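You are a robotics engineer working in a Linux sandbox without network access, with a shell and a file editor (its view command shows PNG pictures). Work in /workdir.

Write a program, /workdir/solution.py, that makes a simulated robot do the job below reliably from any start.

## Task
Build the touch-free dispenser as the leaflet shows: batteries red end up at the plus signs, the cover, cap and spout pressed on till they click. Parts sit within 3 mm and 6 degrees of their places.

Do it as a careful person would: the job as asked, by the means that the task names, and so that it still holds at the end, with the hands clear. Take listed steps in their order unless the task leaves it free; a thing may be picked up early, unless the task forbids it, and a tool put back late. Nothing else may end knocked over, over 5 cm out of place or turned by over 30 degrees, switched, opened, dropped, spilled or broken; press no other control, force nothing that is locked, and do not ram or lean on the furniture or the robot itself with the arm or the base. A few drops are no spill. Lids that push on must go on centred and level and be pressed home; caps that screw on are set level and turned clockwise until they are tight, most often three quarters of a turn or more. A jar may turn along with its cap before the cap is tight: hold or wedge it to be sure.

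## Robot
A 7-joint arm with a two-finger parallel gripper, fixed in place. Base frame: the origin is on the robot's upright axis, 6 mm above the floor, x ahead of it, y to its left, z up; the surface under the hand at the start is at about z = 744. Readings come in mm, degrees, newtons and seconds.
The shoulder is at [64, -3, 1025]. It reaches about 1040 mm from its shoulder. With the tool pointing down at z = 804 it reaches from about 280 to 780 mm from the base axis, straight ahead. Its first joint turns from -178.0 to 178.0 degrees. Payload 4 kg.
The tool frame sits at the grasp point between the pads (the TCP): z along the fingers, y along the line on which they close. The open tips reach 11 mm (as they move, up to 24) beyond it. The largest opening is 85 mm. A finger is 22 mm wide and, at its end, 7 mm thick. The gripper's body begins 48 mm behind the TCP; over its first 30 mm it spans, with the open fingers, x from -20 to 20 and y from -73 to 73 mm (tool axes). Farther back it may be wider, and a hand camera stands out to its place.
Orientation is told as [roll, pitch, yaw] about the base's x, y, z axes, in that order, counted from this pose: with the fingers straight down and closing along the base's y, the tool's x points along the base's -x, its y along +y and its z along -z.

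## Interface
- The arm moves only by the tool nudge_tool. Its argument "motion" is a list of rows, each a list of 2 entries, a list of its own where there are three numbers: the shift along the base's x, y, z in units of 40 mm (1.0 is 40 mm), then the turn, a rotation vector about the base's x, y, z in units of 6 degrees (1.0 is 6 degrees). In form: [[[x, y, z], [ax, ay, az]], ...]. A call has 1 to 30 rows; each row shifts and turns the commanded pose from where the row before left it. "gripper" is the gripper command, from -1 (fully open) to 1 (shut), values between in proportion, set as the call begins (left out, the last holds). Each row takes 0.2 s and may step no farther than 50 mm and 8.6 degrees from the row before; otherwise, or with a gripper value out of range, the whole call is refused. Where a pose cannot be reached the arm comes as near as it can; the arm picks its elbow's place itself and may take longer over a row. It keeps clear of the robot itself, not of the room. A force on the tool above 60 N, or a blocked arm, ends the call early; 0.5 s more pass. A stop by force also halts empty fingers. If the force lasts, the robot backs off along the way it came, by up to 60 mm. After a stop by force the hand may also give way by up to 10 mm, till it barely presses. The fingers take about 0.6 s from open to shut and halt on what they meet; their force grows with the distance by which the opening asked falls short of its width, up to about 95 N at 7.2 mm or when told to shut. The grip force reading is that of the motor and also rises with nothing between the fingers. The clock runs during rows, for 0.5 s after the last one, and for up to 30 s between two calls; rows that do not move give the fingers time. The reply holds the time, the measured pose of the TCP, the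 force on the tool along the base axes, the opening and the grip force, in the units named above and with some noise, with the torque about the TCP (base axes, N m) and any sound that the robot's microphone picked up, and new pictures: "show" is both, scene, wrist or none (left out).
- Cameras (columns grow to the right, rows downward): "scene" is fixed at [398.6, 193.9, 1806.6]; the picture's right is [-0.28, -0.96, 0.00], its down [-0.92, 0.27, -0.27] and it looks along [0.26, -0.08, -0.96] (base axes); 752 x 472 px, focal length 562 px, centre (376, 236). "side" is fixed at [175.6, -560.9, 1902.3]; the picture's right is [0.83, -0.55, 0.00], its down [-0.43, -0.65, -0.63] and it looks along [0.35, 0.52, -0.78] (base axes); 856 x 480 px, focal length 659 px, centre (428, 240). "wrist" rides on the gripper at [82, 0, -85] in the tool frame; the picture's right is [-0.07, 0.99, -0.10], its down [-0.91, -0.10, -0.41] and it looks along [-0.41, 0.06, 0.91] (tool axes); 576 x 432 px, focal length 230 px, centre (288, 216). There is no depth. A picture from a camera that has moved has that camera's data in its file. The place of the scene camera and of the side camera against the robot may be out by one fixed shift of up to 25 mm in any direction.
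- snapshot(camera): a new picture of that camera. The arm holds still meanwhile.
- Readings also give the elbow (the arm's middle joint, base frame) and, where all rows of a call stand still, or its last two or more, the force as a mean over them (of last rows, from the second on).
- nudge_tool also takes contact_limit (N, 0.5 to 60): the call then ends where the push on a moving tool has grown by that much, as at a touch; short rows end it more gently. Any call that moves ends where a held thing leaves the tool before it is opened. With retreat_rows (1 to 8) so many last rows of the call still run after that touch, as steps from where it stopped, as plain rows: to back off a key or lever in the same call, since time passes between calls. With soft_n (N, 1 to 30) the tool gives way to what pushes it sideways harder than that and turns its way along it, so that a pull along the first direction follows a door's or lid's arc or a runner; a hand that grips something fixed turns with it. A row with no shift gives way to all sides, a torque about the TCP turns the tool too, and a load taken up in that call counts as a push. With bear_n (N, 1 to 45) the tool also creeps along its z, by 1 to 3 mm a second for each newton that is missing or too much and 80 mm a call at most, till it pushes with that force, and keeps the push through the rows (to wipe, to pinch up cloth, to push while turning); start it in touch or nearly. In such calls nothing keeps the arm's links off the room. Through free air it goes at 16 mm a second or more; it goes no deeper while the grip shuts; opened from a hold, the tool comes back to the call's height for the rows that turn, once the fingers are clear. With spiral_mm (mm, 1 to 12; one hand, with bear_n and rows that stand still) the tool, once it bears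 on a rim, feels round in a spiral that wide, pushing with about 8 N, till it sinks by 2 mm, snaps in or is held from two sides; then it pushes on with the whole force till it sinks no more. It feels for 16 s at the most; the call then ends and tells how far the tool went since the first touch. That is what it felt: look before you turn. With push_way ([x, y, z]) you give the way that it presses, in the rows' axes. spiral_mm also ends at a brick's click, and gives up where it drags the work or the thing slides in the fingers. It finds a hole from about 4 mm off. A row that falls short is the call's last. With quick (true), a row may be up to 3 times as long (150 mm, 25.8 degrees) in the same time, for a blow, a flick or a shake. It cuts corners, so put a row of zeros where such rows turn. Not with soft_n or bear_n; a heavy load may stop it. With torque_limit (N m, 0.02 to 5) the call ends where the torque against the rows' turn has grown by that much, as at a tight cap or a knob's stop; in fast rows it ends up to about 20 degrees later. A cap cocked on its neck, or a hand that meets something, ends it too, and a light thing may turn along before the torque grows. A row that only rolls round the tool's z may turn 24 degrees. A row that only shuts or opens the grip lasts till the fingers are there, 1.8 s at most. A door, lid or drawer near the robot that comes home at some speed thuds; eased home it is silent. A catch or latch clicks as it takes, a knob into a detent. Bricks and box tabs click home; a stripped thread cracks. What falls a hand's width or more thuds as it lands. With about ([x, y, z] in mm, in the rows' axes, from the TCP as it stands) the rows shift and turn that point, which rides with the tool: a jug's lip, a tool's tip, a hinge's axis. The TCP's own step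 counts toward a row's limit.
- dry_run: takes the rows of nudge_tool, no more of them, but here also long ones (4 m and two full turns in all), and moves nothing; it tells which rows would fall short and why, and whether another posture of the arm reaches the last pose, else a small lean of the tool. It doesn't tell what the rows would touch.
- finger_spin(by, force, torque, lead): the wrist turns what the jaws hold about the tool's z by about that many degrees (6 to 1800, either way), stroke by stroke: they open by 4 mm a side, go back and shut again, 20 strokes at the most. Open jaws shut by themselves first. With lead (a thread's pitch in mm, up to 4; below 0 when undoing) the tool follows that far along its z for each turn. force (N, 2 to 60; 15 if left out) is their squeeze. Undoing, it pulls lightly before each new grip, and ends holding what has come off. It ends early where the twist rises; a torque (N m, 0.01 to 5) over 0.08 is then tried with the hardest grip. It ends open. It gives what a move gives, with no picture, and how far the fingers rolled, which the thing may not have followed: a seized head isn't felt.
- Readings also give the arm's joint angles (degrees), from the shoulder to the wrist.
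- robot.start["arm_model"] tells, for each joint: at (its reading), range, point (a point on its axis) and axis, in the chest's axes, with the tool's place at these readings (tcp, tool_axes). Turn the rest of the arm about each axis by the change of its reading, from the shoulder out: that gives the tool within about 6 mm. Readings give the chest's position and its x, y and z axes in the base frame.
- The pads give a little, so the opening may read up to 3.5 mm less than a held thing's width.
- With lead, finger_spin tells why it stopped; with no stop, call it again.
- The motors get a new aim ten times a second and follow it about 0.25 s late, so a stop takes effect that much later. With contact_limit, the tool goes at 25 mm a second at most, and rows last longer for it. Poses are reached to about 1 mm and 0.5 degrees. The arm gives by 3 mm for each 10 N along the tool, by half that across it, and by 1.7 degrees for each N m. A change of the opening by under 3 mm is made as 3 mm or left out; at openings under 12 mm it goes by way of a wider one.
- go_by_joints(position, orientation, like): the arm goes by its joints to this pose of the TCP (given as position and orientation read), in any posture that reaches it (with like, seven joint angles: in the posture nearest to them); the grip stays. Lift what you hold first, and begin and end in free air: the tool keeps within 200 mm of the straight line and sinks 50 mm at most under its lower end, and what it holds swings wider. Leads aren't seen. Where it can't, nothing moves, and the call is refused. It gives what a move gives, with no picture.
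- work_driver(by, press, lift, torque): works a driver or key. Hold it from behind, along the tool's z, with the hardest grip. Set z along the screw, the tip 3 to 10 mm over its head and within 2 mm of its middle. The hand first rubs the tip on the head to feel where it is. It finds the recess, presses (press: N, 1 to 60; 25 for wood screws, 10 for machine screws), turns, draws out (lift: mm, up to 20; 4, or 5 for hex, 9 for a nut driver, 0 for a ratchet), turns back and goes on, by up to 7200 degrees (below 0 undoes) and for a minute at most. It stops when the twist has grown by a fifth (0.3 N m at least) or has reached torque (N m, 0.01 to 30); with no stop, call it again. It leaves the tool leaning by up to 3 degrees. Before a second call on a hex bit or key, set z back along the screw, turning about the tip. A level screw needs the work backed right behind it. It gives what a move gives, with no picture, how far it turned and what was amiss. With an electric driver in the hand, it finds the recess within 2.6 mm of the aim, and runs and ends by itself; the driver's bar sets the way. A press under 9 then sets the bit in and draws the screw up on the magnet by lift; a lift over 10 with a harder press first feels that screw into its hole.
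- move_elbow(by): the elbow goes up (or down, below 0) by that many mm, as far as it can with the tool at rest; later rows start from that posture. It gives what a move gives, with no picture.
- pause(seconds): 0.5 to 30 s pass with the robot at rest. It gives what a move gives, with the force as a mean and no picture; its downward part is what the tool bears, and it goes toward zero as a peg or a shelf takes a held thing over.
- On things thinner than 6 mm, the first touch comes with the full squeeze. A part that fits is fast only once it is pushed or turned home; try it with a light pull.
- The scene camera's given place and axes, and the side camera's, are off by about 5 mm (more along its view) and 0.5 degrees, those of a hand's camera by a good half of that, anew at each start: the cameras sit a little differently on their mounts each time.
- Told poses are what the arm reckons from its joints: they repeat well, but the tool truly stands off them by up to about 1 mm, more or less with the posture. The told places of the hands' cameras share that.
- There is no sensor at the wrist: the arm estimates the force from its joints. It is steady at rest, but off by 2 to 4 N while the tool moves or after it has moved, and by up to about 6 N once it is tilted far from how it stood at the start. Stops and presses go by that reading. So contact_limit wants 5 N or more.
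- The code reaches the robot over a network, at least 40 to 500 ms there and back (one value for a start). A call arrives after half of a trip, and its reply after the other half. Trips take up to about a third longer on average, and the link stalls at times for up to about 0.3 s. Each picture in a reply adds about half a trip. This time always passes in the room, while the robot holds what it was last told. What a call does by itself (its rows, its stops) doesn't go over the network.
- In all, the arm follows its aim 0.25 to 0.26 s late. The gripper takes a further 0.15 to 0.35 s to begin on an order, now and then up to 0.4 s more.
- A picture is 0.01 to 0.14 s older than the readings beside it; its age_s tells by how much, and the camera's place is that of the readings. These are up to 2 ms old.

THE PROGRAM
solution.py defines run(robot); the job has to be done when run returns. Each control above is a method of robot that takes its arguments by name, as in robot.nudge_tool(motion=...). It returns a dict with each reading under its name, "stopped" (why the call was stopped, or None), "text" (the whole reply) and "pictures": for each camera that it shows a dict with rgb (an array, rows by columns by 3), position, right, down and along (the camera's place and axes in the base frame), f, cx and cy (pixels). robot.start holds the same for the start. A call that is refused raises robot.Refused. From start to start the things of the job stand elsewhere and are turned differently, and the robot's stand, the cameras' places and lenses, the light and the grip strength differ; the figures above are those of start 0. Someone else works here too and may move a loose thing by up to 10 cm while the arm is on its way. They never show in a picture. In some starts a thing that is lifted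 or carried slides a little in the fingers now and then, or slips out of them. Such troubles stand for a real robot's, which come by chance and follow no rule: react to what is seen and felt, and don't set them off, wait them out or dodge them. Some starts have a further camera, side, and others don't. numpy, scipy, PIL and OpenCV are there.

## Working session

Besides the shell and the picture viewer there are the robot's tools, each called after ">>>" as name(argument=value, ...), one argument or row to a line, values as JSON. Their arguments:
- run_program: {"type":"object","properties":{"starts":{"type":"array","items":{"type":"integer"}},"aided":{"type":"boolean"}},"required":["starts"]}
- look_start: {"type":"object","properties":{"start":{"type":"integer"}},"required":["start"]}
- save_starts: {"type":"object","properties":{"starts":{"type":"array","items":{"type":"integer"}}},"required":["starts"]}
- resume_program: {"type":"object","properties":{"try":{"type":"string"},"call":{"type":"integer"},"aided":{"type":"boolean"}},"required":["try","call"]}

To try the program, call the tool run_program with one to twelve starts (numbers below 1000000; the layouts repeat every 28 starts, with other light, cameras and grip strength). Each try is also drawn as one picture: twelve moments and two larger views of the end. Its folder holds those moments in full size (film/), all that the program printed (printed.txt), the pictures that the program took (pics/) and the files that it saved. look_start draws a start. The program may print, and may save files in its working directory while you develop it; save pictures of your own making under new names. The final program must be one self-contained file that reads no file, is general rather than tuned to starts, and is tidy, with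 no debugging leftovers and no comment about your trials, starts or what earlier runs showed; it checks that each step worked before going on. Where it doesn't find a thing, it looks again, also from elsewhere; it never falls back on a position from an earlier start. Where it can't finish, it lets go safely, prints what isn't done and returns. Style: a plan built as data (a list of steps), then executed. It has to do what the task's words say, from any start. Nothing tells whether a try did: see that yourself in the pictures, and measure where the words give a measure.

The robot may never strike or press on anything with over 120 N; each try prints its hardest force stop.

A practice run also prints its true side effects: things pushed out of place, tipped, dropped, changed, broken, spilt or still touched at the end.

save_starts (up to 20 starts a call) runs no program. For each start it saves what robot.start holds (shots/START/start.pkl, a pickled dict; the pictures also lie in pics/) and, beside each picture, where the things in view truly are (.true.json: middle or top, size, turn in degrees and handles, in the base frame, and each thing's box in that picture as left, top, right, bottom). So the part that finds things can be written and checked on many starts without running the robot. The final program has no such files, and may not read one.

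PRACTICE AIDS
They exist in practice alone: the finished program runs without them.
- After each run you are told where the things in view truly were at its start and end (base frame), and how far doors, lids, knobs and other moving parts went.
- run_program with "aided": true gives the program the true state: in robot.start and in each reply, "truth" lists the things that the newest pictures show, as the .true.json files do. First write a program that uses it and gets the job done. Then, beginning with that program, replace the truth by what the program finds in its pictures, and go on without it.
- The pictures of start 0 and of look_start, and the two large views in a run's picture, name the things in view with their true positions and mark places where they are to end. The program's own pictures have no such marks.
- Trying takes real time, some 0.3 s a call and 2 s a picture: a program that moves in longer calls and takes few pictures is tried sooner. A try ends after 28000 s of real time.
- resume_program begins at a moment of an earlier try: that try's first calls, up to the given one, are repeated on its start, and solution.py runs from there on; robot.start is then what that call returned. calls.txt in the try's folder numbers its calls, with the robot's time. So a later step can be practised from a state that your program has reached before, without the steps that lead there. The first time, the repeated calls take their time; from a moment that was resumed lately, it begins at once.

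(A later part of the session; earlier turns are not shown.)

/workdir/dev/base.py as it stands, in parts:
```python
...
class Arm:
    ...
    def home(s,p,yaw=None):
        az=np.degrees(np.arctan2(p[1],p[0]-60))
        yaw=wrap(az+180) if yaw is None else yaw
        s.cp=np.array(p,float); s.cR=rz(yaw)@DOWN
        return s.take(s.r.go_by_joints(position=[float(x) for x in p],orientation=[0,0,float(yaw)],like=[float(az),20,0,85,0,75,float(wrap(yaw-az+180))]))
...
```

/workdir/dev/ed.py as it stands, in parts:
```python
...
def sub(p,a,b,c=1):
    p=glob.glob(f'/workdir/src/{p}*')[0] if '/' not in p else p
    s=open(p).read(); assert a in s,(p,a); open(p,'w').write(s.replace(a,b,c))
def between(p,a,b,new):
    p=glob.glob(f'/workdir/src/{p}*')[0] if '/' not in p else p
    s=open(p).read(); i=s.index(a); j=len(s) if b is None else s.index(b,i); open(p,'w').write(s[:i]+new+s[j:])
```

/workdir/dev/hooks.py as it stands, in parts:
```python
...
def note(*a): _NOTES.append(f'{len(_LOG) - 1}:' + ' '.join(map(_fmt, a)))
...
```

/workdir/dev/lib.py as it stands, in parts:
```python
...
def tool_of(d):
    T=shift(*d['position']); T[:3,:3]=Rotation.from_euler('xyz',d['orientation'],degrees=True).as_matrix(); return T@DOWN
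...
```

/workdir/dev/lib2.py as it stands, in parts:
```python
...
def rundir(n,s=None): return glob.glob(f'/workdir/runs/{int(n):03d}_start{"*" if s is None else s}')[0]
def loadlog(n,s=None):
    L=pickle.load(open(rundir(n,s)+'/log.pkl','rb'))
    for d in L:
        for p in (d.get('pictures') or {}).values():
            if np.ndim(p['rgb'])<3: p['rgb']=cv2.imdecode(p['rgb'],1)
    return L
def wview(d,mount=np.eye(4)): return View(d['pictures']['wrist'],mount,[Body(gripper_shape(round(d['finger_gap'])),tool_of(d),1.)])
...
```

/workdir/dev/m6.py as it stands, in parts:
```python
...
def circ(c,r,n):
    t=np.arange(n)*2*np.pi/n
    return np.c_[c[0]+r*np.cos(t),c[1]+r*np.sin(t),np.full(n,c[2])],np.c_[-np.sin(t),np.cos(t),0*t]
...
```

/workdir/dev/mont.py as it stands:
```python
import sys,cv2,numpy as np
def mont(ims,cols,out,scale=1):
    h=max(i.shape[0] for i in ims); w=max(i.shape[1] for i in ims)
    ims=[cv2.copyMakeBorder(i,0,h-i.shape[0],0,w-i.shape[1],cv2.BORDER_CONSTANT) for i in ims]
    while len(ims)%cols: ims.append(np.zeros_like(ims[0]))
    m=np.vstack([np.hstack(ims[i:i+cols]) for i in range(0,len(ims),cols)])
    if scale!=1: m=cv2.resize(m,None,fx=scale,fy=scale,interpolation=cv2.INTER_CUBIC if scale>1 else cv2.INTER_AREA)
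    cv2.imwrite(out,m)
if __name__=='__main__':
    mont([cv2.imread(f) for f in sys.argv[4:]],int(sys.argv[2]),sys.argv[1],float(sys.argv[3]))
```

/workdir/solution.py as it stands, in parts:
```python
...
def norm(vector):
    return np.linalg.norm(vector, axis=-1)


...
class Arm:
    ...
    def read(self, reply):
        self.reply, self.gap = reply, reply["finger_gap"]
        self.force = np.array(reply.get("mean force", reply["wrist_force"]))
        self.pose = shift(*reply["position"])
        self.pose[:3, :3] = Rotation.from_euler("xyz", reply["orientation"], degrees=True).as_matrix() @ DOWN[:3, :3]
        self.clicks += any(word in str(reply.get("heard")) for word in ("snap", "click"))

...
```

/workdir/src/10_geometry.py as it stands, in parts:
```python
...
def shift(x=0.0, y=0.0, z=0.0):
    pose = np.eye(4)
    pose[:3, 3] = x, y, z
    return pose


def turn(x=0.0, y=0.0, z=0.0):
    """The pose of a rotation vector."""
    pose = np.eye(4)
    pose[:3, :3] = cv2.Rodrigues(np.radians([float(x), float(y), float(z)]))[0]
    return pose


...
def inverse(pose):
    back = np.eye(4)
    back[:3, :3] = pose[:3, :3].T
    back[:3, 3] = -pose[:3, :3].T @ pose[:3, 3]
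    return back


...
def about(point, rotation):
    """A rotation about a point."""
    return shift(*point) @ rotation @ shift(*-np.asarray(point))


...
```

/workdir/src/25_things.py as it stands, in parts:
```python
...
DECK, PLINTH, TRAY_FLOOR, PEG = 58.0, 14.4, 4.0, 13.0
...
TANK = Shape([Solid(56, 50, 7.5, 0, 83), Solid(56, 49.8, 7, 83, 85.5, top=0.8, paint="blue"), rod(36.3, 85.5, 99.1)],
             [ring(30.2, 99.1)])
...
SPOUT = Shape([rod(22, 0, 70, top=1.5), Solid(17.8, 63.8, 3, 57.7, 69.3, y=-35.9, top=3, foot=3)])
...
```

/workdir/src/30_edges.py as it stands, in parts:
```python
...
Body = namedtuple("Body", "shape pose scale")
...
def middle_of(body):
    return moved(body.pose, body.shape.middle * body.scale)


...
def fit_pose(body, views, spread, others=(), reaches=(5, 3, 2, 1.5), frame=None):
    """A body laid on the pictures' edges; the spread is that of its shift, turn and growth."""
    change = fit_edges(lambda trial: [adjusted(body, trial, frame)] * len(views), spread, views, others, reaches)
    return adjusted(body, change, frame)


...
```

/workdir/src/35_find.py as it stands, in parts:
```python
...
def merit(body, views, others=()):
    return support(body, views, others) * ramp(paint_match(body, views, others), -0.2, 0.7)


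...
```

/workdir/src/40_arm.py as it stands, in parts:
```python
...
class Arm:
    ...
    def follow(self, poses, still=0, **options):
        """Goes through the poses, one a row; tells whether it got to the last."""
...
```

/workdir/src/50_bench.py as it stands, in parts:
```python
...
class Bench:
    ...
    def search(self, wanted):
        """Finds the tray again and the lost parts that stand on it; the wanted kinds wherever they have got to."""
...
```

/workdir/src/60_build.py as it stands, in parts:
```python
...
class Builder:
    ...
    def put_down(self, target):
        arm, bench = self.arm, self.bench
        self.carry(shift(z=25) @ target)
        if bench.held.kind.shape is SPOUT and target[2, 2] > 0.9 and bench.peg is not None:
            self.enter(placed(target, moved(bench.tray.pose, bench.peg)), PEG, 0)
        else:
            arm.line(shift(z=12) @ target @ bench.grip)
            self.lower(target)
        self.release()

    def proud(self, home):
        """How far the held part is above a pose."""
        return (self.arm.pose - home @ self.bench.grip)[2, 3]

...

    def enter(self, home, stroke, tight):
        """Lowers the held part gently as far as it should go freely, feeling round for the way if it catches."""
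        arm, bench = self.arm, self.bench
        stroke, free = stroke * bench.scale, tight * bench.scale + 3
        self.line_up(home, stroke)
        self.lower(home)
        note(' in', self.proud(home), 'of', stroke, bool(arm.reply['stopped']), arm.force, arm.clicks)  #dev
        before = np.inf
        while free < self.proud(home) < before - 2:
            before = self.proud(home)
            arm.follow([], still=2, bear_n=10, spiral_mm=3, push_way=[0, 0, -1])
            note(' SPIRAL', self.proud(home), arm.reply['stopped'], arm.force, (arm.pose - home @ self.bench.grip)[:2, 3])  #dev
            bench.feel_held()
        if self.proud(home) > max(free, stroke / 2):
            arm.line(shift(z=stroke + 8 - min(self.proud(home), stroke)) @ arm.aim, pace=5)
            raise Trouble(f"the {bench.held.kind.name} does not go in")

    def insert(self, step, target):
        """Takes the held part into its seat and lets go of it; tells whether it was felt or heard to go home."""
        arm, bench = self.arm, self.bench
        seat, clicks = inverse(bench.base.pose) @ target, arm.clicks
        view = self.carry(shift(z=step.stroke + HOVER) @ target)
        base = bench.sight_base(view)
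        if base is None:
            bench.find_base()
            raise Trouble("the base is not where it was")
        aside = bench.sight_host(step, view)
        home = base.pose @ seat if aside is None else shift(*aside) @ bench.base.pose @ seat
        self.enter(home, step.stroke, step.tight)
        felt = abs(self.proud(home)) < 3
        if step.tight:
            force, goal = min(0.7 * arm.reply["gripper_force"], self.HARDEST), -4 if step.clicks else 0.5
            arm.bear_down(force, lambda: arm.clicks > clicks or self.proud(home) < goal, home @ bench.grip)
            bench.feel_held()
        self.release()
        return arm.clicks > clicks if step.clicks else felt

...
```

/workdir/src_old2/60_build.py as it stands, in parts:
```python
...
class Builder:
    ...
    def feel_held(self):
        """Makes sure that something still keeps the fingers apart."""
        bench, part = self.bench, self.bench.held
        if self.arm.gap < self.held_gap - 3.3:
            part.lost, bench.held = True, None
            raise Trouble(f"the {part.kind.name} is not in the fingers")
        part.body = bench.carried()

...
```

```bash
cd /workdir && cat > dev/t_cap.py <<'E'
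import numpy as np
from scipy.spatial.transform import Rotation as R
Z=[[0,0,0],[0,0,0]]
def run(robot):
    st={'r':robot.start}
    def call(**k):
        st['r']=robot.nudge_tool(**k); return st['r']
    def pos(): return np.array(st['r']['position'])
    def rot(): return R.from_euler('xyz',st['r']['orientation'],degrees=True)
    R0=R.from_euler('xyz',[0,0,103.5],degrees=True)
    aim=[pos(),rot()]
    def go(p,pace=5,still=0,**k):
        d=np.array(p)-aim[0]; w=(R0*aim[1].inv()).as_rotvec(degrees=True); n=int(max(np.linalg.norm(d)/pace,np.linalg.norm(w)/4))+1
        r=call(motion=[[(d/n/40).tolist(),(w/n/6).tolist()]]*n+[Z]*still,**k)
        aim[:]=[pos(),rot()] if r['stopped'] else [np.array(p,float),R0]
    def sp(mm,n): return lambda: call(motion=[Z,Z],bear_n=n,spiral_mm=mm,push_way=[0,0,-1])
    def twist():
        call(motion=[[[0,0,0],[0,0,s]] for s in (1,1,-1,-1,-1,-1,1,1)]*2,bear_n=6,soft_n=1,push_way=[0,0,-1])
    def prec(t,slide):
        def f():
            a=np.arange(1,25)*np.pi/6
            amp=np.minimum(np.minimum(np.arange(1,25),23-np.arange(24))/3,1)
            T=np.vstack([[0,0,0],np.c_[np.cos(a),np.sin(a),0*a]*amp[:,None]])
            low=np.cross(T,[0,0,1])
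            call(motion=[[(-slide*s/40).tolist(),(t*w/6).tolist()] for s,w in zip(np.diff(low,axis=0),np.diff(T,axis=0))],bear_n=5,push_way=[0,0,-1],about=[0,0,-32])
        return f
    C=np.array([682.4,75.6])
    for name,f in [('sp3',sp(3,10)),('sp6',sp(6,10)),('sp6/4',sp(6,4)),('twist',twist),('prec3',prec(3,0)),('prec3s',prec(3,3))]:
        out=[]
        for k in range(7):
            a=k*2*np.pi/7; c=C+1.3*np.array([np.cos(a),np.sin(a)])
            go([*c,908],still=1); go([*c,893],3,contact_limit=7)
            z=pos()[2]; t=st['r']['t']
            if z<898: out.append('in')
            else:
                f(); aim[:]=[pos(),rot()]
                out.append('%.0f>%.0f/%.0fs'%(z-890,pos()[2]-890,st['r']['t']-t))
            go([*pos()[:2],908])
        print(name,*out)
E
cp dev/t_cap.py solution.py
```

```text
(no output)
```

>>> resume_program(
  try="018_start5",
  call=278,
  aided=true,
)

```text
start 5: the program ran to its end; ended at 1120 s after 161 calls; force stops 0; side effects: td cap is still touched; picture: runs/019_start5/film.png
truly, at the start (base frame, mm): dispenser base middle [670.0, 39.0, 769.0], turned -17.0 degrees; battery middle [574.0, 384.0, 769.0], turned -24.0 degrees; battery middle [571.0, 351.0, 769.0], turned 125.0 degrees; battery middle [567.0, 318.0, 769.0], turned 92.0 degrees; battery middle [564.0, 285.0, 769.0], turned -105.0 degrees; drip grille middle [717.0, 285.0, 753.0], turned -108.0 degrees; pump cartridge middle [613.0, 282.0, 780.0], turned 168.0 degrees; soap tank middle [705.0, 357.0, 793.0], turned 179.0 degrees; tank strainer middle [541.0, 250.0, 764.0], turned 146.0 degrees; battery cover middle [610.0, 350.0, 752.0], turned 84.0 degrees; tank cap middle [605.0, 218.0, 758.0], turned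 -147.0 degrees; dispenser spout middle [702.0, 214.0, 778.0], turned -96.0 degrees; bottle cap middle [589.0, -275.0, 822.0], turned -77.0 degrees; medium travel bottle middle [589.0, -275.0, 784.0], turned -77.0 degrees; jar lid middle [583.0, -154.0, 770.0], turned -48.0 degrees; bottle cap middle [694.0, -273.0, 822.0], turned -70.0 degrees
truly, at the end (base frame, mm): dispenser base middle [670.0, 39.0, 769.0], turned -17.0 degrees; battery middle [686.0, 123.0, 783.0], turned -41.0 degrees; battery middle [720.0, 113.0, 783.0], turned 109.0 degrees; battery middle [704.0, 118.0, 783.0], turned 136.0 degrees; battery middle [670.0, 128.0, 783.0], turned -121.0 degrees; drip grille middle [651.0, -26.0, 755.0], turned 163.0 degrees; pump cartridge middle [666.0, 27.0, 800.0], turned -17.0 degrees; soap tank middle [681.0, 75.0, 822.0], turned 163.0 degrees; tank strainer middle [681.0, 74.0, 860.0], turned -177.0 degrees; battery cover middle [695.0, 120.0, 804.0], turned 163.0 degrees; tank cap middle [681.0, 73.0, 883.0], turned 77.0 degrees; dispenser spout middle [701.0, 214.0, 777.0], turned -96.0 degrees; dosing cup middle [765.0, 13.0, 765.0], turned -76.0 degrees; sponge middle [692.0, -155.0, 757.0]; jar lid middle [583.0, -154.0, 770.0], turned -48.0 degrees; dispenser parts tray middle [648.0, 298.0, 754.0], turned -96.0 degrees
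truly, parts that move: white spray button slides from 0 (shut) to 5 (open) mm: -0 at the start, -0 to -0 on the way, -0 at the end; blue spray button slides from 0 (shut) to 5 (open) mm: -0 at the start, -0 to -0 on the way, -0 at the end
sp3 13>13/17s 13>12/17s 12>12/17s 12>12/17s 12>12/17s 12>12/17s 13>-0/9s
sp6 13>16/17s 13>14/17s 12>15/17s 13>16/17s 13>13/17s 12>14/17s 12>12/17s
sp6/4 12>15/17s 12>14/17s in in in 13>12/17s 13>13/17s
twist 13>-0/4s in in 11>-0/4s in in 12>-0/4s
prec3 12>12/5s 12>12/5s 12>12/5s 12>12/5s 12>-1/5s 12>-1/5s 12>12/5s
prec3s 12>12/5s 12>-1/5s 12>-1/5s 12>12/5s 12>-1/5s 12>-1/5s 12>11/5s
```

```bash
cd /workdir && python - <<'E'
s=open('dev/t_cap.py').read()
s=s.replace("""    def twist():
        call(motion=[[[0,0,0],[0,0,s]] for s in (1,1,-1,-1,-1,-1,1,1)]*2,bear_n=6,soft_n=1,push_way=[0,0,-1])
""","""    def twist(amp,n,**k):
        return lambda: call(motion=[[[0,0,0],[0,0,s*amp]] for s in (1,1,-1,-1,-1,-1,1,1)]*2,bear_n=n,push_way=[0,0,-1],**k)
""")
s=s.replace("[('sp3',sp(3,10)),('sp6',sp(6,10)),('sp6/4',sp(6,4)),('twist',twist),('prec3',prec(3,0)),('prec3s',prec(3,3))]","[('soft',twist(1,6,soft_n=1)),('stiff',twist(1,6)),('soft4',twist(1,6,soft_n=4))]")
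s=s.replace("range(7)","range(14)").replace("a=k*2*np.pi/7; c=C+1.3*","a=k*2*np.pi*3/7; c=C+(1.4+k//7)*")
s=s.replace("'%.0f>%.0f/%.0fs'%(z-890,pos()[2]-890,st['r']['t']-t)","'%.0f>%.0f(%.0f,%.0f)'%(z-890,pos()[2]-890,np.linalg.norm(pos()[:2]-C),np.linalg.norm(st['r']['orientation'][:2]))")
open('dev/t_cap2.py','w').write(s)
E
cp dev/t_cap2.py solution.py
```

```text
(no output)
```

>>> resume_program(
  try="018_start5",
  call=278,
  aided=true,
)

```text
start 5: the program ran to its end; ended at 798 s after 138 calls; force stops 0; side effects: td cap is still touched; picture: runs/020_start5/film.png
truly, at the start (base frame, mm): dispenser base middle [670.0, 39.0, 769.0], turned -17.0 degrees; battery middle [574.0, 384.0, 769.0], turned -24.0 degrees; battery middle [571.0, 351.0, 769.0], turned 125.0 degrees; battery middle [567.0, 318.0, 769.0], turned 92.0 degrees; battery middle [564.0, 285.0, 769.0], turned -105.0 degrees; drip grille middle [717.0, 285.0, 753.0], turned -108.0 degrees; pump cartridge middle [613.0, 282.0, 780.0], turned 168.0 degrees; soap tank middle [705.0, 357.0, 793.0], turned 179.0 degrees; tank strainer middle [541.0, 250.0, 764.0], turned 146.0 degrees; battery cover middle [610.0, 350.0, 752.0], turned 84.0 degrees; tank cap middle [605.0, 218.0, 758.0], turned -147.0 degrees; dispenser spout middle [702.0, 214.0, 778.0], turned -96.0 degrees; bottle cap middle [589.0, -275.0, 822.0], turned -77.0 degrees; medium travel bottle middle [589.0, -275.0, 784.0], turned -77.0 degrees; jar lid middle [583.0, -154.0, 770.0], turned -48.0 degrees; bottle cap middle [694.0, -273.0, 822.0], turned -70.0 degrees
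truly, at the end (base frame, mm): dispenser base middle [670.0, 39.0, 769.0], turned -17.0 degrees; drip grille middle [651.0, -26.0, 755.0], turned 163.0 degrees; pump cartridge middle [666.0, 27.0, 800.0], turned -17.0 degrees; soap tank middle [680.0, 75.0, 822.0], turned 163.0 degrees; tank strainer middle [678.0, 75.0, 864.0], turned 120.0 degrees; battery cover middle [695.0, 120.0, 804.0], turned 164.0 degrees; tank cap middle [679.0, 75.0, 887.0], turned 77.0 degrees; dispenser spout middle [701.0, 214.0, 777.0], turned -96.0 degrees; dosing cup middle [765.0, 13.0, 765.0], turned -76.0 degrees; sponge middle [692.0, -155.0, 757.0]; jar lid middle [583.0, -154.0, 770.0], turned -48.0 degrees; dispenser parts tray middle [648.0, 298.0, 754.0], turned -96.0 degrees; travel jar middle [583.0, -154.0, 757.0], turned -48.0 degrees; bottle cap middle [694.0, -273.0, 822.0], turned -70.0 degrees; medium travel bottle middle [694.0, -273.0, 784.0], turned -70.0 degrees; bottle cap middle [589.0, -275.0, 822.0], turned -77.0 degrees
soft 13>2(2,2) 13>-0(3,2) in in 14>14(1,2) 13>8(3,3) in 13>12(4,4) 12>-0(2,2) in in 8>8(2,2) 8>8(2,2) in
stiff in in in in 8>8(1,1) in in in 8>8(2,0) in in in in in
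soft4 in in in in in in in in in in in in 8>8(3,2) 8>8(2,0)
```

```bash
cd /workdir && python - <<'E'
s=open('dev/t_cap2.py').read()
s=s.replace("[('soft',twist(1,6,soft_n=1)),('stiff',twist(1,6)),('soft4',twist(1,6,soft_n=4))]","[('stiff',twist(1,6)),('circ',circ(1.5,4)),('soft4',twist(1,6,soft_n=4))]")
s=s.replace("    def prec(","""    def circ(r,n):
        def f():
            a=np.arange(25)*np.pi/6; amp=np.minimum(np.minimum(np.arange(25),24-np.arange(25))/6,1)
            P=np.diff(np.c_[np.cos(a),np.sin(a),0*a]*amp[:,None]*r,axis=0)
            call(motion=[[(p/40).tolist(),[0,0,s]] for p,s in zip(P,(1,1,-1,-1,-1,-1,1,1)*3)],bear_n=n,push_way=[0,0,-1])
        return f
    def prec(""")
s=s.replace("go([*pos()[:2],908])","go([*pos()[:2],920],show='wrist'); out[-1]+=''.join('!' for t in st['r']['truth'] if 'strainer' in t['name'] and t['centre'][2]>861)")
s=s.replace("(1.4+k//7)","(1.2+0.8*(k//7))")
open('dev/t_cap3.py','w').write(s)
E
cp dev/t_cap3.py solution.py
```

```text
(no output)
```

>>> resume_program(
  try="018_start5",
  call=278,
  aided=true,
)

```text
start 5: the program ran to its end; ended at 866 s after 145 calls; force stops 0; side effects: td cap is still touched; picture: runs/021_start5/film.png
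truly, at the start (base frame, mm): dispenser base middle [670.0, 39.0, 769.0], turned -17.0 degrees; battery middle [574.0, 384.0, 769.0], turned -24.0 degrees; battery middle [571.0, 351.0, 769.0], turned 125.0 degrees; battery middle [567.0, 318.0, 769.0], turned 92.0 degrees; battery middle [564.0, 285.0, 769.0], turned -105.0 degrees; drip grille middle [717.0, 285.0, 753.0], turned -108.0 degrees; pump cartridge middle [613.0, 282.0, 780.0], turned 168.0 degrees; soap tank middle [705.0, 357.0, 793.0], turned 179.0 degrees; tank strainer middle [541.0, 250.0, 764.0], turned 146.0 degrees; battery cover middle [610.0, 350.0, 752.0], turned 84.0 degrees; tank cap middle [605.0, 218.0, 758.0], turned -147.0 degrees; dispenser spout middle [702.0, 214.0, 778.0], turned -96.0 degrees; bottle cap middle [589.0, -275.0, 822.0], turned -77.0 degrees; medium travel bottle middle [589.0, -275.0, 784.0], turned -77.0 degrees; jar lid middle [583.0, -154.0, 770.0], turned -48.0 degrees; bottle cap middle [694.0, -273.0, 822.0], turned -70.0 degrees
truly, at the end (base frame, mm): dispenser base middle [670.0, 39.0, 769.0], turned -17.0 degrees; drip grille middle [651.0, -26.0, 755.0], turned 163.0 degrees; pump cartridge middle [666.0, 27.0, 800.0], turned -17.0 degrees; soap tank middle [681.0, 75.0, 822.0], turned 163.0 degrees; tank strainer middle [681.0, 75.0, 860.0], turned 130.0 degrees; battery cover middle [695.0, 120.0, 804.0], turned 163.0 degrees; tank cap middle [680.0, 74.0, 907.0], turned 77.0 degrees; dispenser spout middle [701.0, 214.0, 777.0], turned -96.0 degrees; dosing cup middle [765.0, 13.0, 765.0], turned -76.0 degrees; sponge middle [692.0, -155.0, 757.0]; jar lid middle [583.0, -154.0, 770.0], turned -48.0 degrees; dispenser parts tray middle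 [648.0, 298.0, 754.0], turned -96.0 degrees; travel jar middle [583.0, -154.0, 757.0], turned -48.0 degrees; bottle cap middle [694.0, -273.0, 822.0], turned -70.0 degrees; bottle cap middle [589.0, -275.0, 822.0], turned -77.0 degrees; medium travel bottle middle [694.0, -273.0, 784.0], turned -70.0 degrees
stiff 13>13(3,0)! 13>-0(1,0) 13>-0(0,0) 13>-0(1,0) 14>14(2,0) in 12>-0(0,0) 12>-0(1,0) 13>-0(1,0) 14>13(2,0) 11>-0(1,0) 14>-0(1,0) 13>-0(1,0) 13>-0(1,0)
circ 13>-0(1,0) 13>-0(0,0) in 13>-0(2,0) 13>-0(1,0) 13>-0(1,0) 11>-6(1,0) in in in in in in in
soft4 in in in in in in in in in in! in in! in in
```

```bash
cd /workdir && python - <<'E'
s=open('dev/t_cap3.py').read()
s=s.replace("[('stiff',twist(1,6)),('circ',circ(1.5,4)),('soft4',twist(1,6,soft_n=4))]","[('w',wr(1.5,5)),('w',wr(1.5,5))]")
s=s.replace("    def prec(","""    def wr(r,n):
        def f():
          for k in range(3):
            if pos()[2]<898: break
            a=np.arange(17)*np.pi/8
            P=np.diff(np.c_[np.cos(1.5*a+2*k),np.sin(1.5*a+2*k),0*a]*np.sin(a/2)[:,None]*r,axis=0)
            call(motion=[[(p/40).tolist(),[0,0,s/6]] for p,s in zip(P,np.diff(10*np.sin(2*a)))],bear_n=n,push_way=[0,0,-1])
        return f
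    def prec(""")
s=s.replace("'%.0f>%.0f(%.0f,%.0f)'%(z-890,pos()[2]-890,np.linalg.norm(pos()[:2]-C),np.linalg.norm(st['r']['orientation'][:2]))","'%.0f>%.0f/%.0fs'%(z-890,pos()[2]-890,st['r']['t']-t)")
s=s.replace("out.append('in')","out.append('in%.0f'%(z-890))")
open('dev/t_cap4.py','w').write(s)
E
cp dev/t_cap4.py solution.py
```

```text
(no output)
```

>>> resume_program(
  try="018_start5",
  call=278,
  aided=true,
)

```text
start 5: the program ran to its end; ended at 855 s after 122 calls; force stops 0; side effects: td cap is still touched; picture: runs/022_start5/film.png
truly, at the start (base frame, mm): dispenser base middle [670.0, 39.0, 769.0], turned -17.0 degrees; battery middle [574.0, 384.0, 769.0], turned -24.0 degrees; battery middle [571.0, 351.0, 769.0], turned 125.0 degrees; battery middle [567.0, 318.0, 769.0], turned 92.0 degrees; battery middle [564.0, 285.0, 769.0], turned -105.0 degrees; drip grille middle [717.0, 285.0, 753.0], turned -108.0 degrees; pump cartridge middle [613.0, 282.0, 780.0], turned 168.0 degrees; soap tank middle [705.0, 357.0, 793.0], turned 179.0 degrees; tank strainer middle [541.0, 250.0, 764.0], turned 146.0 degrees; battery cover middle [610.0, 350.0, 752.0], turned 84.0 degrees; tank cap middle [605.0, 218.0, 758.0], turned -147.0 degrees; dispenser spout middle [702.0, 214.0, 778.0], turned -96.0 degrees; bottle cap middle [589.0, -275.0, 822.0], turned -77.0 degrees; medium travel bottle middle [589.0, -275.0, 784.0], turned -77.0 degrees; jar lid middle [583.0, -154.0, 770.0], turned -48.0 degrees; bottle cap middle [694.0, -273.0, 822.0], turned -70.0 degrees
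truly, at the end (base frame, mm): dispenser base middle [670.0, 39.0, 769.0], turned -17.0 degrees; drip grille middle [651.0, -26.0, 755.0], turned 163.0 degrees; pump cartridge middle [666.0, 27.0, 800.0], turned -17.0 degrees; soap tank middle [681.0, 75.0, 822.0], turned 163.0 degrees; tank strainer middle [681.0, 75.0, 860.0], turned 110.0 degrees; battery cover middle [695.0, 120.0, 804.0], turned 163.0 degrees; tank cap middle [679.0, 75.0, 902.0], turned 76.0 degrees; dispenser spout middle [701.0, 214.0, 777.0], turned -96.0 degrees; dosing cup middle [765.0, 13.0, 765.0], turned -76.0 degrees; sponge middle [692.0, -155.0, 757.0]; jar lid middle [583.0, -154.0, 770.0], turned -48.0 degrees; dispenser parts tray middle [648.0, 298.0, 754.0], turned -96.0 degrees; travel jar middle [583.0, -154.0, 757.0], turned -48.0 degrees; bottle cap middle [694.0, -273.0, 822.0], turned -70.0 degrees; bottle cap middle [589.0, -275.0, 822.0], turned -77.0 degrees; medium travel bottle middle [694.0, -273.0, 784.0], turned -70.0 degrees
w 13>13/11s 14>-0/4s 12>-0/4s 13>-0/4s 12>-0/4s 13>-0/4s 12>-0/4s 13>-0/4s 13>-0/4s 13>5/4s 13>13/11s 13>-0/4s 13>-0/4s in-0
w 13>13/12s! 12>-0/4s in-0 13>-0/4s 13>-0/4s 13>-0/4s 12>-0/4s 12>-0/4s 13>-0/4s 13>13/11s! 13>13/11s in-0 13>13/11s! 13>6/8s
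```

```bash
cd /workdir && export OMP_NUM_THREADS=1 PYTHONPATH=$PYTHONPATH:dev && cat dev/ed.py && python - <<'E'
from ed import *
sub('60','''    def enter(self, home, stroke, tight):
''','''    def wriggle(self, home):
        """Twists a round part to and fro under a light push. A host that has play then slips under its middle."""
        arm = self.arm
        poses = [about(home[:3, 3], turn(z=10 * np.sin(4 * phase))) @ arm.aim for phase in WRIGGLE]
        arm.follow([shift(*1.5 * np.sin(phase) * turn(z=np.degrees(3 * phase))[:2, 0]) @ pose
                    for phase, pose in zip(WRIGGLE, poses)], bear_n=5, push_way=[0, 0, -1])
        note(' WRIGGLE', self.proud(home), arm.reply['stopped'], arm.force, (arm.pose - home @ self.bench.grip)[:2, 3])  #dev
        self.bench.feel_held()

    def enter(self, home, stroke, tight=0, wobbly=False):
''')
between('60','''        poses = [about(home[:3, 3], turn(z=10''','''        note(' WRIGGLE\'''','''        poses = []
        for phase in np.linspace(0, np.pi, 17)[1:]:
            sway = 1.5 * np.sin(phase) * np.array([np.cos(3 * phase), np.sin(3 * phase)])
            poses.append(shift(*sway) @ about(home[:3, 3], turn(z=10 * np.sin(4 * phase))) @ arm.aim)
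        arm.follow(poses, bear_n=5, push_way=[0, 0, -1])
''')
sub('60','''        before = np.inf
        while free''','''        for _ in range(2):
            if wobbly and self.proud(home) > max(free, stroke / 2):
                self.wriggle(home)
        before = np.inf
        while free''')
sub('60','self.enter(home, step.stroke, step.tight)','self.enter(home, step.stroke, step.tight, wobbly=step.host is TANK)')
sub('60','bench.peg)), PEG, 0)','bench.peg)), PEG)')
E
sed -n '/def wriggle/,/def insert/p' src/60_build.py
sed -n '/== spout/,$p' runs/018_start23/notes.txt | grep -v -E " push |align" | cut -c1-150; sed -n '/== cover/,/== pump/p' runs/018_start7/notes.txt | grep -v -E " push |align" | cut -c1-150; grep -h signs runs/018*/notes.txt
```

```text
import glob
def sub(p,a,b,c=1):
    p=glob.glob(f'/workdir/src/{p}*')[0] if '/' not in p else p
    s=open(p).read(); assert a in s,(p,a); open(p,'w').write(s.replace(a,b,c))
def between(p,a,b,new):
    p=glob.glob(f'/workdir/src/{p}*')[0] if '/' not in p else p
    s=open(p).read(); i=s.index(a); j=len(s) if b is None else s.index(b,i); open(p,'w').write(s[:i]+new+s[j:])
    def wriggle(self, home):
        """Twists a round part to and fro under a light push. A host that has play then slips under its middle."""
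        arm = self.arm
        poses = []
        for phase in np.linspace(0, np.pi, 17)[1:]:
            sway = 1.5 * np.sin(phase) * np.array([np.cos(3 * phase), np.sin(3 * phase)])
            poses.append(shift(*sway) @ about(home[:3, 3], turn(z=10 * np.sin(4 * phase))) @ arm.aim)
        arm.follow(poses, bear_n=5, push_way=[0, 0, -1])
        note(' WRIGGLE', self.proud(home), arm.reply['stopped'], arm.force, (arm.pose - home @ self.bench.grip)[:2, 3])  #dev
        self.bench.feel_held()

    def enter(self, home, stroke, tight=0, wobbly=False):
        """Lowers the held part gently as far as it should go freely, feeling round for the way if it catches."""
        arm, bench = self.arm, self.bench
        stroke, free = stroke * bench.scale, tight * bench.scale + 3
        self.line_up(home, stroke)
        self.lower(home)
        note(' in', self.proud(home), 'of', stroke, bool(arm.reply['stopped']), arm.force, arm.clicks)  #dev
        for _ in range(2):
            if wobbly and self.proud(home) > max(free, stroke / 2):
                self.wriggle(home)
        before = np.inf
        while free < self.proud(home) < before - 2:
            before = self.proud(home)
            arm.follow([], still=2, bear_n=10, spiral_mm=3, push_way=[0, 0, -1])
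            note(' SPIRAL', self.proud(home), arm.reply['stopped'], arm.force, (arm.pose - home @ self.bench.grip)[:2, 3])  #dev
            bench.feel_held()
        if self.proud(home) > max(free, stroke / 2):
            arm.line(shift(z=stroke + 8 - min(self.proud(home), stroke)) @ arm.aim, pace=5)
            raise Trouble(f"the {bench.held.kind.name} does not go in")

    def insert(self, step, target):
284:== spout spout 2.32 False lean 20.71 w 22.67 t 658.90
287: look 0.68 [-1.08 0.60 -0.02] T[0.5,-1.1,-0.1] y-0 t4
290: look 0.83 [0.14 -0.65 -0.02] T[0.4,-0.5,-0.1] y0 t4
291: down [-0.20 -0.53 -0.95] False
292: grip -0.27 27.00 [-1.01 -0.85 0.94]
293: grip -0.27 47.10 [-1.00 -0.83 0.95]
294: lift [0.40 -0.50 -2.60]
296: held 0.64 [-0.18 0.35 0.09] [0.17 0.01 -0.29] T[-0.4,-1.1,-0.7] y0 t2 22.40
302: in 0.12 of 13.40 False [-1.20 -0.80 6.30] 2
304:== spout spout 7.34 False lean 36.04 w 22.67 t 707.20
307: look 0.58 [-2.19 0.63 -0.01] T[-0.5,-2.5,-2.6] y2 t6
310: look 0.46 [0.65 0.53 -0.02] T[-1.1,-3.1,-2.6] y3 t6
310:TROUBLE the spout is not where it was
318:seek spout 0.67 T[-0.2,-1.4,-0.8] y3 t6
318:== spout spout 7.26 False lean 35.64 w 22.67 t 744.80
321: look 0.68 [0.19 0.71 -0.01] T[-0.4,-2.2,-0.8] y2 t6
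324: look 0.59 [-0.03 0.31 -0.00] T[-0.4,-2.5,-0.8] y2 t6
325: down [-0.33 0.60 -0.22] False
326: grip -0.67 26.50 [-1.68 -0.31 -0.25]
327: grip -0.67 47.50 [-1.68 -0.33 -0.21]
328: lift [-2.00 -0.50 -4.10]
331: held 0.65 [0.07 0.00 -1.19] [0.01 0.08 1.57] T[0.3,0.8,0.4] y0 t1 22.00
333: in -1.02 of 13.40 False [-2.20 -0.60 5.10] 2
335:== spout spout 1.94 True lean 18.01 w 22.67 t 797.70
338: look 0.64 [3.28 -1.48 -0.01] T[-1.8,-1.0,-1.3] y-1 t7
341: look 0.58 [0.13 0.50 -0.02] T[-1.9,-1.5,-1.3] y-1 t7
342: down [1.22 -0.62 0.81] False
343: grip -0.27 26.50 [-2.07 -1.18 0.86]
344: grip -0.27 47.90 [-2.10 -0.96 0.71]
345: lift [-1.60 -2.70 -2.50]
347: held 0.62 [-0.04 0.19 -0.22] [-0.01 0.13 0.34] T[-0.6,-0.6,-0.8] y-1 t7 22.40
347: host 0.24 [-0.12 -0.33 -0.00]
353: in 10.39 of 13.40 True [-1.20 -2.20 -0.60] 2
354:   >> heard=snap
354: SPIRAL -3.21 stopped in row 2: it sank and bears again, or is held from two sides; the commanded pose is now the measured one [-0.23 -1.63 5.58] 
358: seated 1.03 [-0.41 -0.11 -0.31] [0.18 -0.49 -0.17] T[-0.1,-1.1,-1.0] y0 t0
359:cpu 99.55
118:== cover cover 1.32 True lean 6.37 w 23.91 t 271.90
121: look 0.79 [-0.36 0.02 -0.01] T[0.5,-1.3,-1.0] y-0 t0
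124: look 0.20 [-1.80 -0.29 0.01] T[-7.7,29.0,-1.0] y0 t0
124:TROUBLE the cover is not where it was
132:seek cover 0.73 T[-0.2,-0.5,-0.7] y0 t0
132:== cover cover 0.93 True lean 0.74 w 23.91 t 302.90
134: look 0.69 [0.64 -0.02 0.01] T[-0.9,-0.5,-0.7] y-2 t0
137: look 0.86 [0.42 -0.83 0.08] T[-1.3,0.4,-0.8] y-0 t0
138: down [-0.28 0.16 -1.23] False
139: grip 0.09 31.70 [0.63 0.59 2.00]
140: grip 0.09 63.60 [0.63 0.59 1.94]
141: lift [0.70 0.20 1.00]
144: SLID 0.74 [0.02 -0.11 -5.19] [0.08 0.15 0.56] T[-0.1,-0.9,-1.3] y-1 t0 23.60
150: in 0.62 of 11.49 False [-2.00 -0.50 7.70] 0
157:   >> heard=snap
161: seated 1.11 [-0.03 0.51 0.18] [-0.73 0.12 0.10] T[1.1,-0.6,-1.2] y-0 t0
161:== pump pump 0.54 True lean 0.11 w 33.10 t 358.10
13:signs [0.72 0.00 0.72 0.00]
13:signs [0.47 0.00 0.42 0.00]
13:signs [0.72 0.00 0.73 0.00]
13:signs [0.69 0.00 0.68 0.00]
13:signs [0.48 0.00 0.52 0.00]
13:signs [0.65 0.00 0.66 0.00]
```

```bash
cd /workdir && export OMP_NUM_THREADS=1 PYTHONPATH=$PYTHONPATH:dev && cat dev/kv.py dev/lib2.py dev/d4.py dev/rp.py; python - <<'E'
import json,glob,pickle
o=[]
for s in range(28):
    for f in glob.glob(f'/workdir/shots/{s}/**/*.true.json',recursive=True):
        T=json.load(open(f)); T=T if isinstance(T,list) else T.get('things',T)
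        t=[t for t in T if 'spout' in t['name']]
        if t: o.append((s,t[0].get('tilt'))); break
print(o)
for f in sorted(glob.glob('/workdir/runs/01[678]*/notes.txt')):
    on=False; r=[]
    for l in open(f):
        if ':==' in l: on='== spout' in l
        if (on and (' look' in l or ' held' in l)) or 'seek spout' in l: r.append(l.split()[1][:4]+l.split()[2]+[w for w in l.split() if w[0]=='t'][-1])
    print(f.split('/')[3],*r)
E
```

```text
from lib2 import *
# usage: kv.py run start:call,call,wCALL,kind ...
n=int(sys.argv[1]); ims=[]; big=False
for a in sys.argv[2:]:
    s,sel=a.split(':'); sel=sel.split(','); L=loadlog(n,s); K=pickle.load(open(rundir(n,s)+'/kept.pkl','rb'))
    for i,name,pose,k,m in K:
        if str(i) in sel or name[0] in sel:
            im=draw(wview(L[i],m),[Body(KINDS[name[0]].shape,pose,k)],size=380,crop=8,gamma=.7); cv2.putText(im,f'{s}:{i}',(5,20),0,.6,(0,255,255),2); ims.append(im)
    for x in sel:
        if x[0]=='w':
            big=True; im=np.ascontiguousarray(list(L[int(x[1:])]['pictures'].values())[0]['rgb'][...,::-1]); im=(255*(im/255)**.75).astype(np.uint8); cv2.putText(im,f'{s}:{x}',(5,20),0,.6,(0,255,255),2); ims.append(im)
mont(ims,min(len(ims),3 if big else 4),'v/kv.png')
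from lib import *
def note(*a): pass
def keep(*a): pass
def truth_error(*a): return ''
def rundir(n,s=None): return glob.glob(f'/workdir/runs/{int(n):03d}_start{"*" if s is None else s}')[0]
def loadlog(n,s=None):
    L=pickle.load(open(rundir(n,s)+'/log.pkl','rb'))
    for d in L:
        for p in (d.get('pictures') or {}).values():
            if np.ndim(p['rgb'])<3: p['rgb']=cv2.imdecode(p['rgb'],1)
    return L
def wview(d,mount=np.eye(4)): return View(d['pictures']['wrist'],mount,[Body(gripper_shape(round(d['finger_gap'])),tool_of(d),1.)])
def wviews(n,s=None,mount=np.eye(4)): return [wview(d,mount) for d in loadlog(n,s) if 'wrist' in (d.get('pictures') or {})]
import sys,glob,re,numpy as np,collections
D=collections.defaultdict(list)
for n in sys.argv[1:]:
  for f in glob.glob(f'runs/{int(n):03d}*/notes.txt'):
    N=open(f).read().split('\n'); s=f.split('start')[1].split('/')[0]
    for a,b in zip(N,N[1:]):
        if ':==' in a: kind=re.search(r'(\w+) [\d.]+ (True|False)',a)[1]
        if ' look ' in a and ' down ' in b and 'T[' in a:
            T=np.array(re.search(r'T\[(.*?)\]',a)[1].split(','),float); D[kind].append((np.hypot(*T[:2]),float(a.split()[2]),s+':'+a.split(':')[0]))
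for k,v in D.items():
    v.sort(); print(k,len(v),'median %.1f'%v[len(v)//2][0],'min merit',min(x[1] for x in v),[('%.1f'%a,b,c) for a,b,c in v[-3:]])
import lib
from lib2 import *
class End(Exception): pass
class Replay:
    Refused=KeyError
    def __init__(s,L,last): s.L=L; s.i=0; s.start=L[0]; s.last=last
    def __getattr__(s,name):
        def f(**k):
            want=k.get('show')=='wrist' or name=='snapshot'
            s.i+=1
            while want and s.i<len(s.L) and not s.L[s.i].get('pictures'): s.i+=1
            if s.i>s.last: raise End
            return s.L[s.i]
        return f
lib.note=lambda *a:None; lib.keep=lambda *a:None; lib.truth_error=lambda *a:''; lib.true_floor=lambda:0
def surveyed(n,s,last=19):
    L=loadlog(n,s); be=Bench(Arm(Replay(L,last)))
    try: be.survey()
    except End: pass
    return L,be
if __name__=='__main__':
    f0=lib.find
    def f(g,*a,**k):
        S=f0(g,*a,**k)
        if g[0].shape is TRAY: print([('%.2f'%x.merit,x.body.pose[:2,3].round(),round(heading(x.body.pose[:,0])),round(x.body.scale,3)) for x in S])
        return S
    lib.find=f
    for s in sys.argv[2:]: L,be=surveyed(sys.argv[1],s); print([p.kind.name for p in be.parts if p.lost])
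[(0, 3), (1, 3), (2, 3), (3, 3), (4, 3), (5, 3), (6, 3), (7, 3), (8, 3), (9, 3), (10, 3), (11, 3), (12, 3), (13, 3), (14, 3), (15, 3), (16, 3), (17, 3), (18, 3), (19, 3), (20, 4), (21, 3), (22, 3), (23, 3), (24, 3), (25, 3), (26, 3), (27, 3)]
016_start1 spou0.83t3 look0.81t4 look0.77t4
016_start13 spou0.83t3 look0.81t5 look0.79t5 held0.79t3
016_start15 spou0.83t3 look0.68t4 look0.79t4 held0.77t1
016_start2 spou0.86t3
016_start21 spou0.91t3 look0.89t4 look0.66t4
016_start23 spou0.79t3
016_start5 spou0.80t3
016_start8 spou0.93t3
017_start11 spou0.81t3
017_start13 spou0.84t3
017_start2 spou0.84t3 look0.59t4 look0.81t4 held0.64t2
017_start23 spou0.83t3
017_start5 spou0.80t3
017_start8 spou0.93t3 look0.68t4 look0.84t4 held0.59t1
018_start11 spou0.83t3 look0.87t4 look0.86t4 held0.75t1
018_start13 spou0.76t3 look0.76t5 look0.75t5 held0.72t2 SPIR-0.46the
018_start16 spou0.81t3 look0.66t4 look0.65t4 held0.62t1 SPIR-1.31the
018_start23 spou0.77t3 look0.68t4 look0.83t4 held0.64t2 look0.58t6 look0.46t6 spou0.67t6 look0.68t6 look0.59t6 held0.65t1 look0.64t7 look0.58t7 held0.62t7 SPIR-3.21the
018_start5 spou0.80t3 look0.83t4 look0.74t4 held0.88t2
018_start7 spou0.81t3 look0.88t4 look0.59t4 held0.77t1
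```

```bash
cd /workdir && export OMP_NUM_THREADS=1 PYTHONPATH=$PYTHONPATH:dev && cat dev/lib.py | head -30; cat > dev/d6.py <<'E'
from lib2 import *
L=loadlog(18,23); K={k[0]:k for k in pickle.load(open(rundir(18,23)+'/kept.pkl','rb'))}
for h,rel,looks in ((296,302,(307,310)),(331,333,(338,341))):
    _,_,pose,k,m=K[h]
    b0=Body(SPOUT,tool_of(L[rel])@inverse(tool_of(L[h]))@pose,k)
    for lean,sp in ((0,.3),(0,2.5),(5,.3),(5,1.5)):
        b=b0._replace(pose=b0.pose@about((0,0,PEG/2),turn(x=lean))); o=[]
        for i in looks:
            v=wview(L[i],m); b=fit_pose(b,[v],(2,2,0.2,sp,sp,3))
            T=[t for t in L[i]['truth'] if 'spout' in t['name']][0]
            o.append('%.2f %s lean %s'%(merit(b,[v]),(T['centre']-middle_of(b)).round(1),np.degrees(b.pose[2,:2]).round(1)))
        print(h,lean,sp,*o)
E
python dev/d6.py
```

```text
import glob,sys,os,pickle,json,time
sys.path.insert(0,'/workdir/dev')
for _f in sorted(glob.glob('/workdir/src/*.py')): exec(compile(open(_f).read(),_f,'exec'))
from mont import mont
np.set_printoptions(precision=2,suppress=True,linewidth=170)
def tool_of(d):
    T=shift(*d['position']); T[:3,:3]=Rotation.from_euler('xyz',d['orientation'],degrees=True).as_matrix(); return T@DOWN
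def rundir(n): return glob.glob(f'/workdir/runs/{int(n):03d}_*')[0]
def loadlog(n): return pickle.load(open(rundir(n)+'/log.pkl','rb'))
def wviews(n,mount=np.eye(4)):
    out=[]
    for d in loadlog(n):
        if 'position' in d: last=d
        if 'wrist' in (d.get('pictures') or {}): out.append(View(d['pictures']['wrist'],mount,tool_of(last),last['finger_gap']))
    return out
def draw(view,bodies,others=(),size=400,crop=True,gamma=1):
    tr=[view.trace(b,others) for b in bodies]; px=np.vstack([t.pixels for t in tr]+[np.zeros((0,2))])
    H,W=view.rgb.shape[:2]
    if crop and len(px): c=(px.max(0)+px.min(0))/2; h=(px.max(0)-px.min(0)).max()/2+(8 if crop is True else crop); k=size/2/h; o=c-h; sz=(size,size)
    else: k=size/H; o=np.zeros(2); sz=(int(W*k),size)
    im=cv2.warpAffine((255*(view.rgb[...,::-1]/255.)**gamma).astype(np.uint8),np.array([[k,0,-k*o[0]],[0,k,-k*o[1]]]),sz,flags=cv2.INTER_CUBIC)
    for t in tr:
        off,cl=view.edge_offsets(t,1.5)
        for p,a,b in zip(t.pixels,off,cl): cv2.circle(im,tuple(int(x*16) for x in (p-o)*k),14,(0,255,0) if abs(a)<.9 and b>.5 else (255,0,255),-1,cv2.LINE_AA,4)
    return im
def fit_shape(f,g,b,vs,sp,O=(),reaches=(3,2,2,1.5,1.5),gs=None):
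    from scipy.spatial import cKDTree
    g=np.array(g,float)+.013; g0=g.copy(); gs=np.array([1 if abs(v)>3.5 else .15 for v in g]) if gs is None else np.array(gs)
    for reach in reaches:
        b=b._replace(shape=f(*g)); E=b.shape.edges[:,:3]; tree=cKDTree(E); D=[]
296 0 0.3 0.58 [-0.5 -2.5 -2.6] lean [0.1 0.1] 0.46 [-1.1 -3.1 -2.6] lean [0.1 0.1]
296 0 2.5 0.74 [-1.2 -2.8 -2.6] lean [0.7 2.3] 0.48 [-0.7 -3.5 -2.5] lean [-0.4  5.2]
296 5 0.3 0.85 [-0.4 -2.3  0.1] lean [0.1 5.1] 0.78 [-0.2 -2.   0.1] lean [0.1 5.1]
296 5 1.5 0.84 [-0.4 -2.   0.1] lean [0.6 5. ] 0.79 [-0.4 -2.5  0.1] lean [-0.4  6. ]
331 0 0.3 0.61 [-1.9 -1.1 -1.3] lean [0.3 0. ] 0.58 [-1.9 -1.5 -1.3] lean [0.3 0. ]
331 0 2.5 0.60 [-1.1 -1.4 -1.3] lean [-0.   2.2] 0.58 [-1.1 -1.8 -1.3] lean [-0.2  2.2]
331 5 0.3 0.86 [-1.2 -1.5  1.4] lean [0.3 5. ] 0.74 [-0.9 -1.3  1.4] lean [0.3 5. ]
331 5 1.5 0.89 [-1.1 -1.6  1.4] lean [0.1 5.5] 0.73 [-0.3 -1.3  1.4] lean [0.3 6.3]
```

```bash
cd /workdir && cat > dev/se.py <<'E'
import sys,glob,re,collections
D=collections.defaultdict(list)
for n in sys.argv[1:]:
  for f in sorted(glob.glob(f'/workdir/runs/{int(n):03d}*/notes.txt')):
    for l in open(f):
        if ':==' in l: kind=re.search(r'(\w+) [\d.]+ (True|False)',l)[1]; cur=[]; D[kind].append(cur)
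        if ' seated ' in l:
            v=re.findall(r'-?\d+\.\d+',l); cur.append(v[0].lstrip('0')+('(%s)'%v[3] if abs(float(v[3]))>1.2 else ''))
for k,v in D.items(): print(k,*['>'.join(x) for x in v if x])
E
python dev/se.py 18
```

```text
battery .97 .93 .95 .66>.74 .90 .80 .55>.86 .68 .98 .79 .90 .76 .88 .73 1.00 .70 .95 .56>.78 .79 .69 .99 .61(1.55)>.63(2.45)>.90 .98 .69
cover 1.17 1.02 1.03 1.12 1.01 1.11
pump .90 .83 .93 .93 .95 .92
grille .98 .98 .99 1.00 .83 .82
tank .84 .82 .87 .81 .81 .80
strainer .85 .93 .87 .91 .89 .90
cap .82>.87>.80 .91>.74 .98 .80>.80 1.16 1.02
spout 1.04 1.10 .82 1.03 1.02 .91(-1.55)
```

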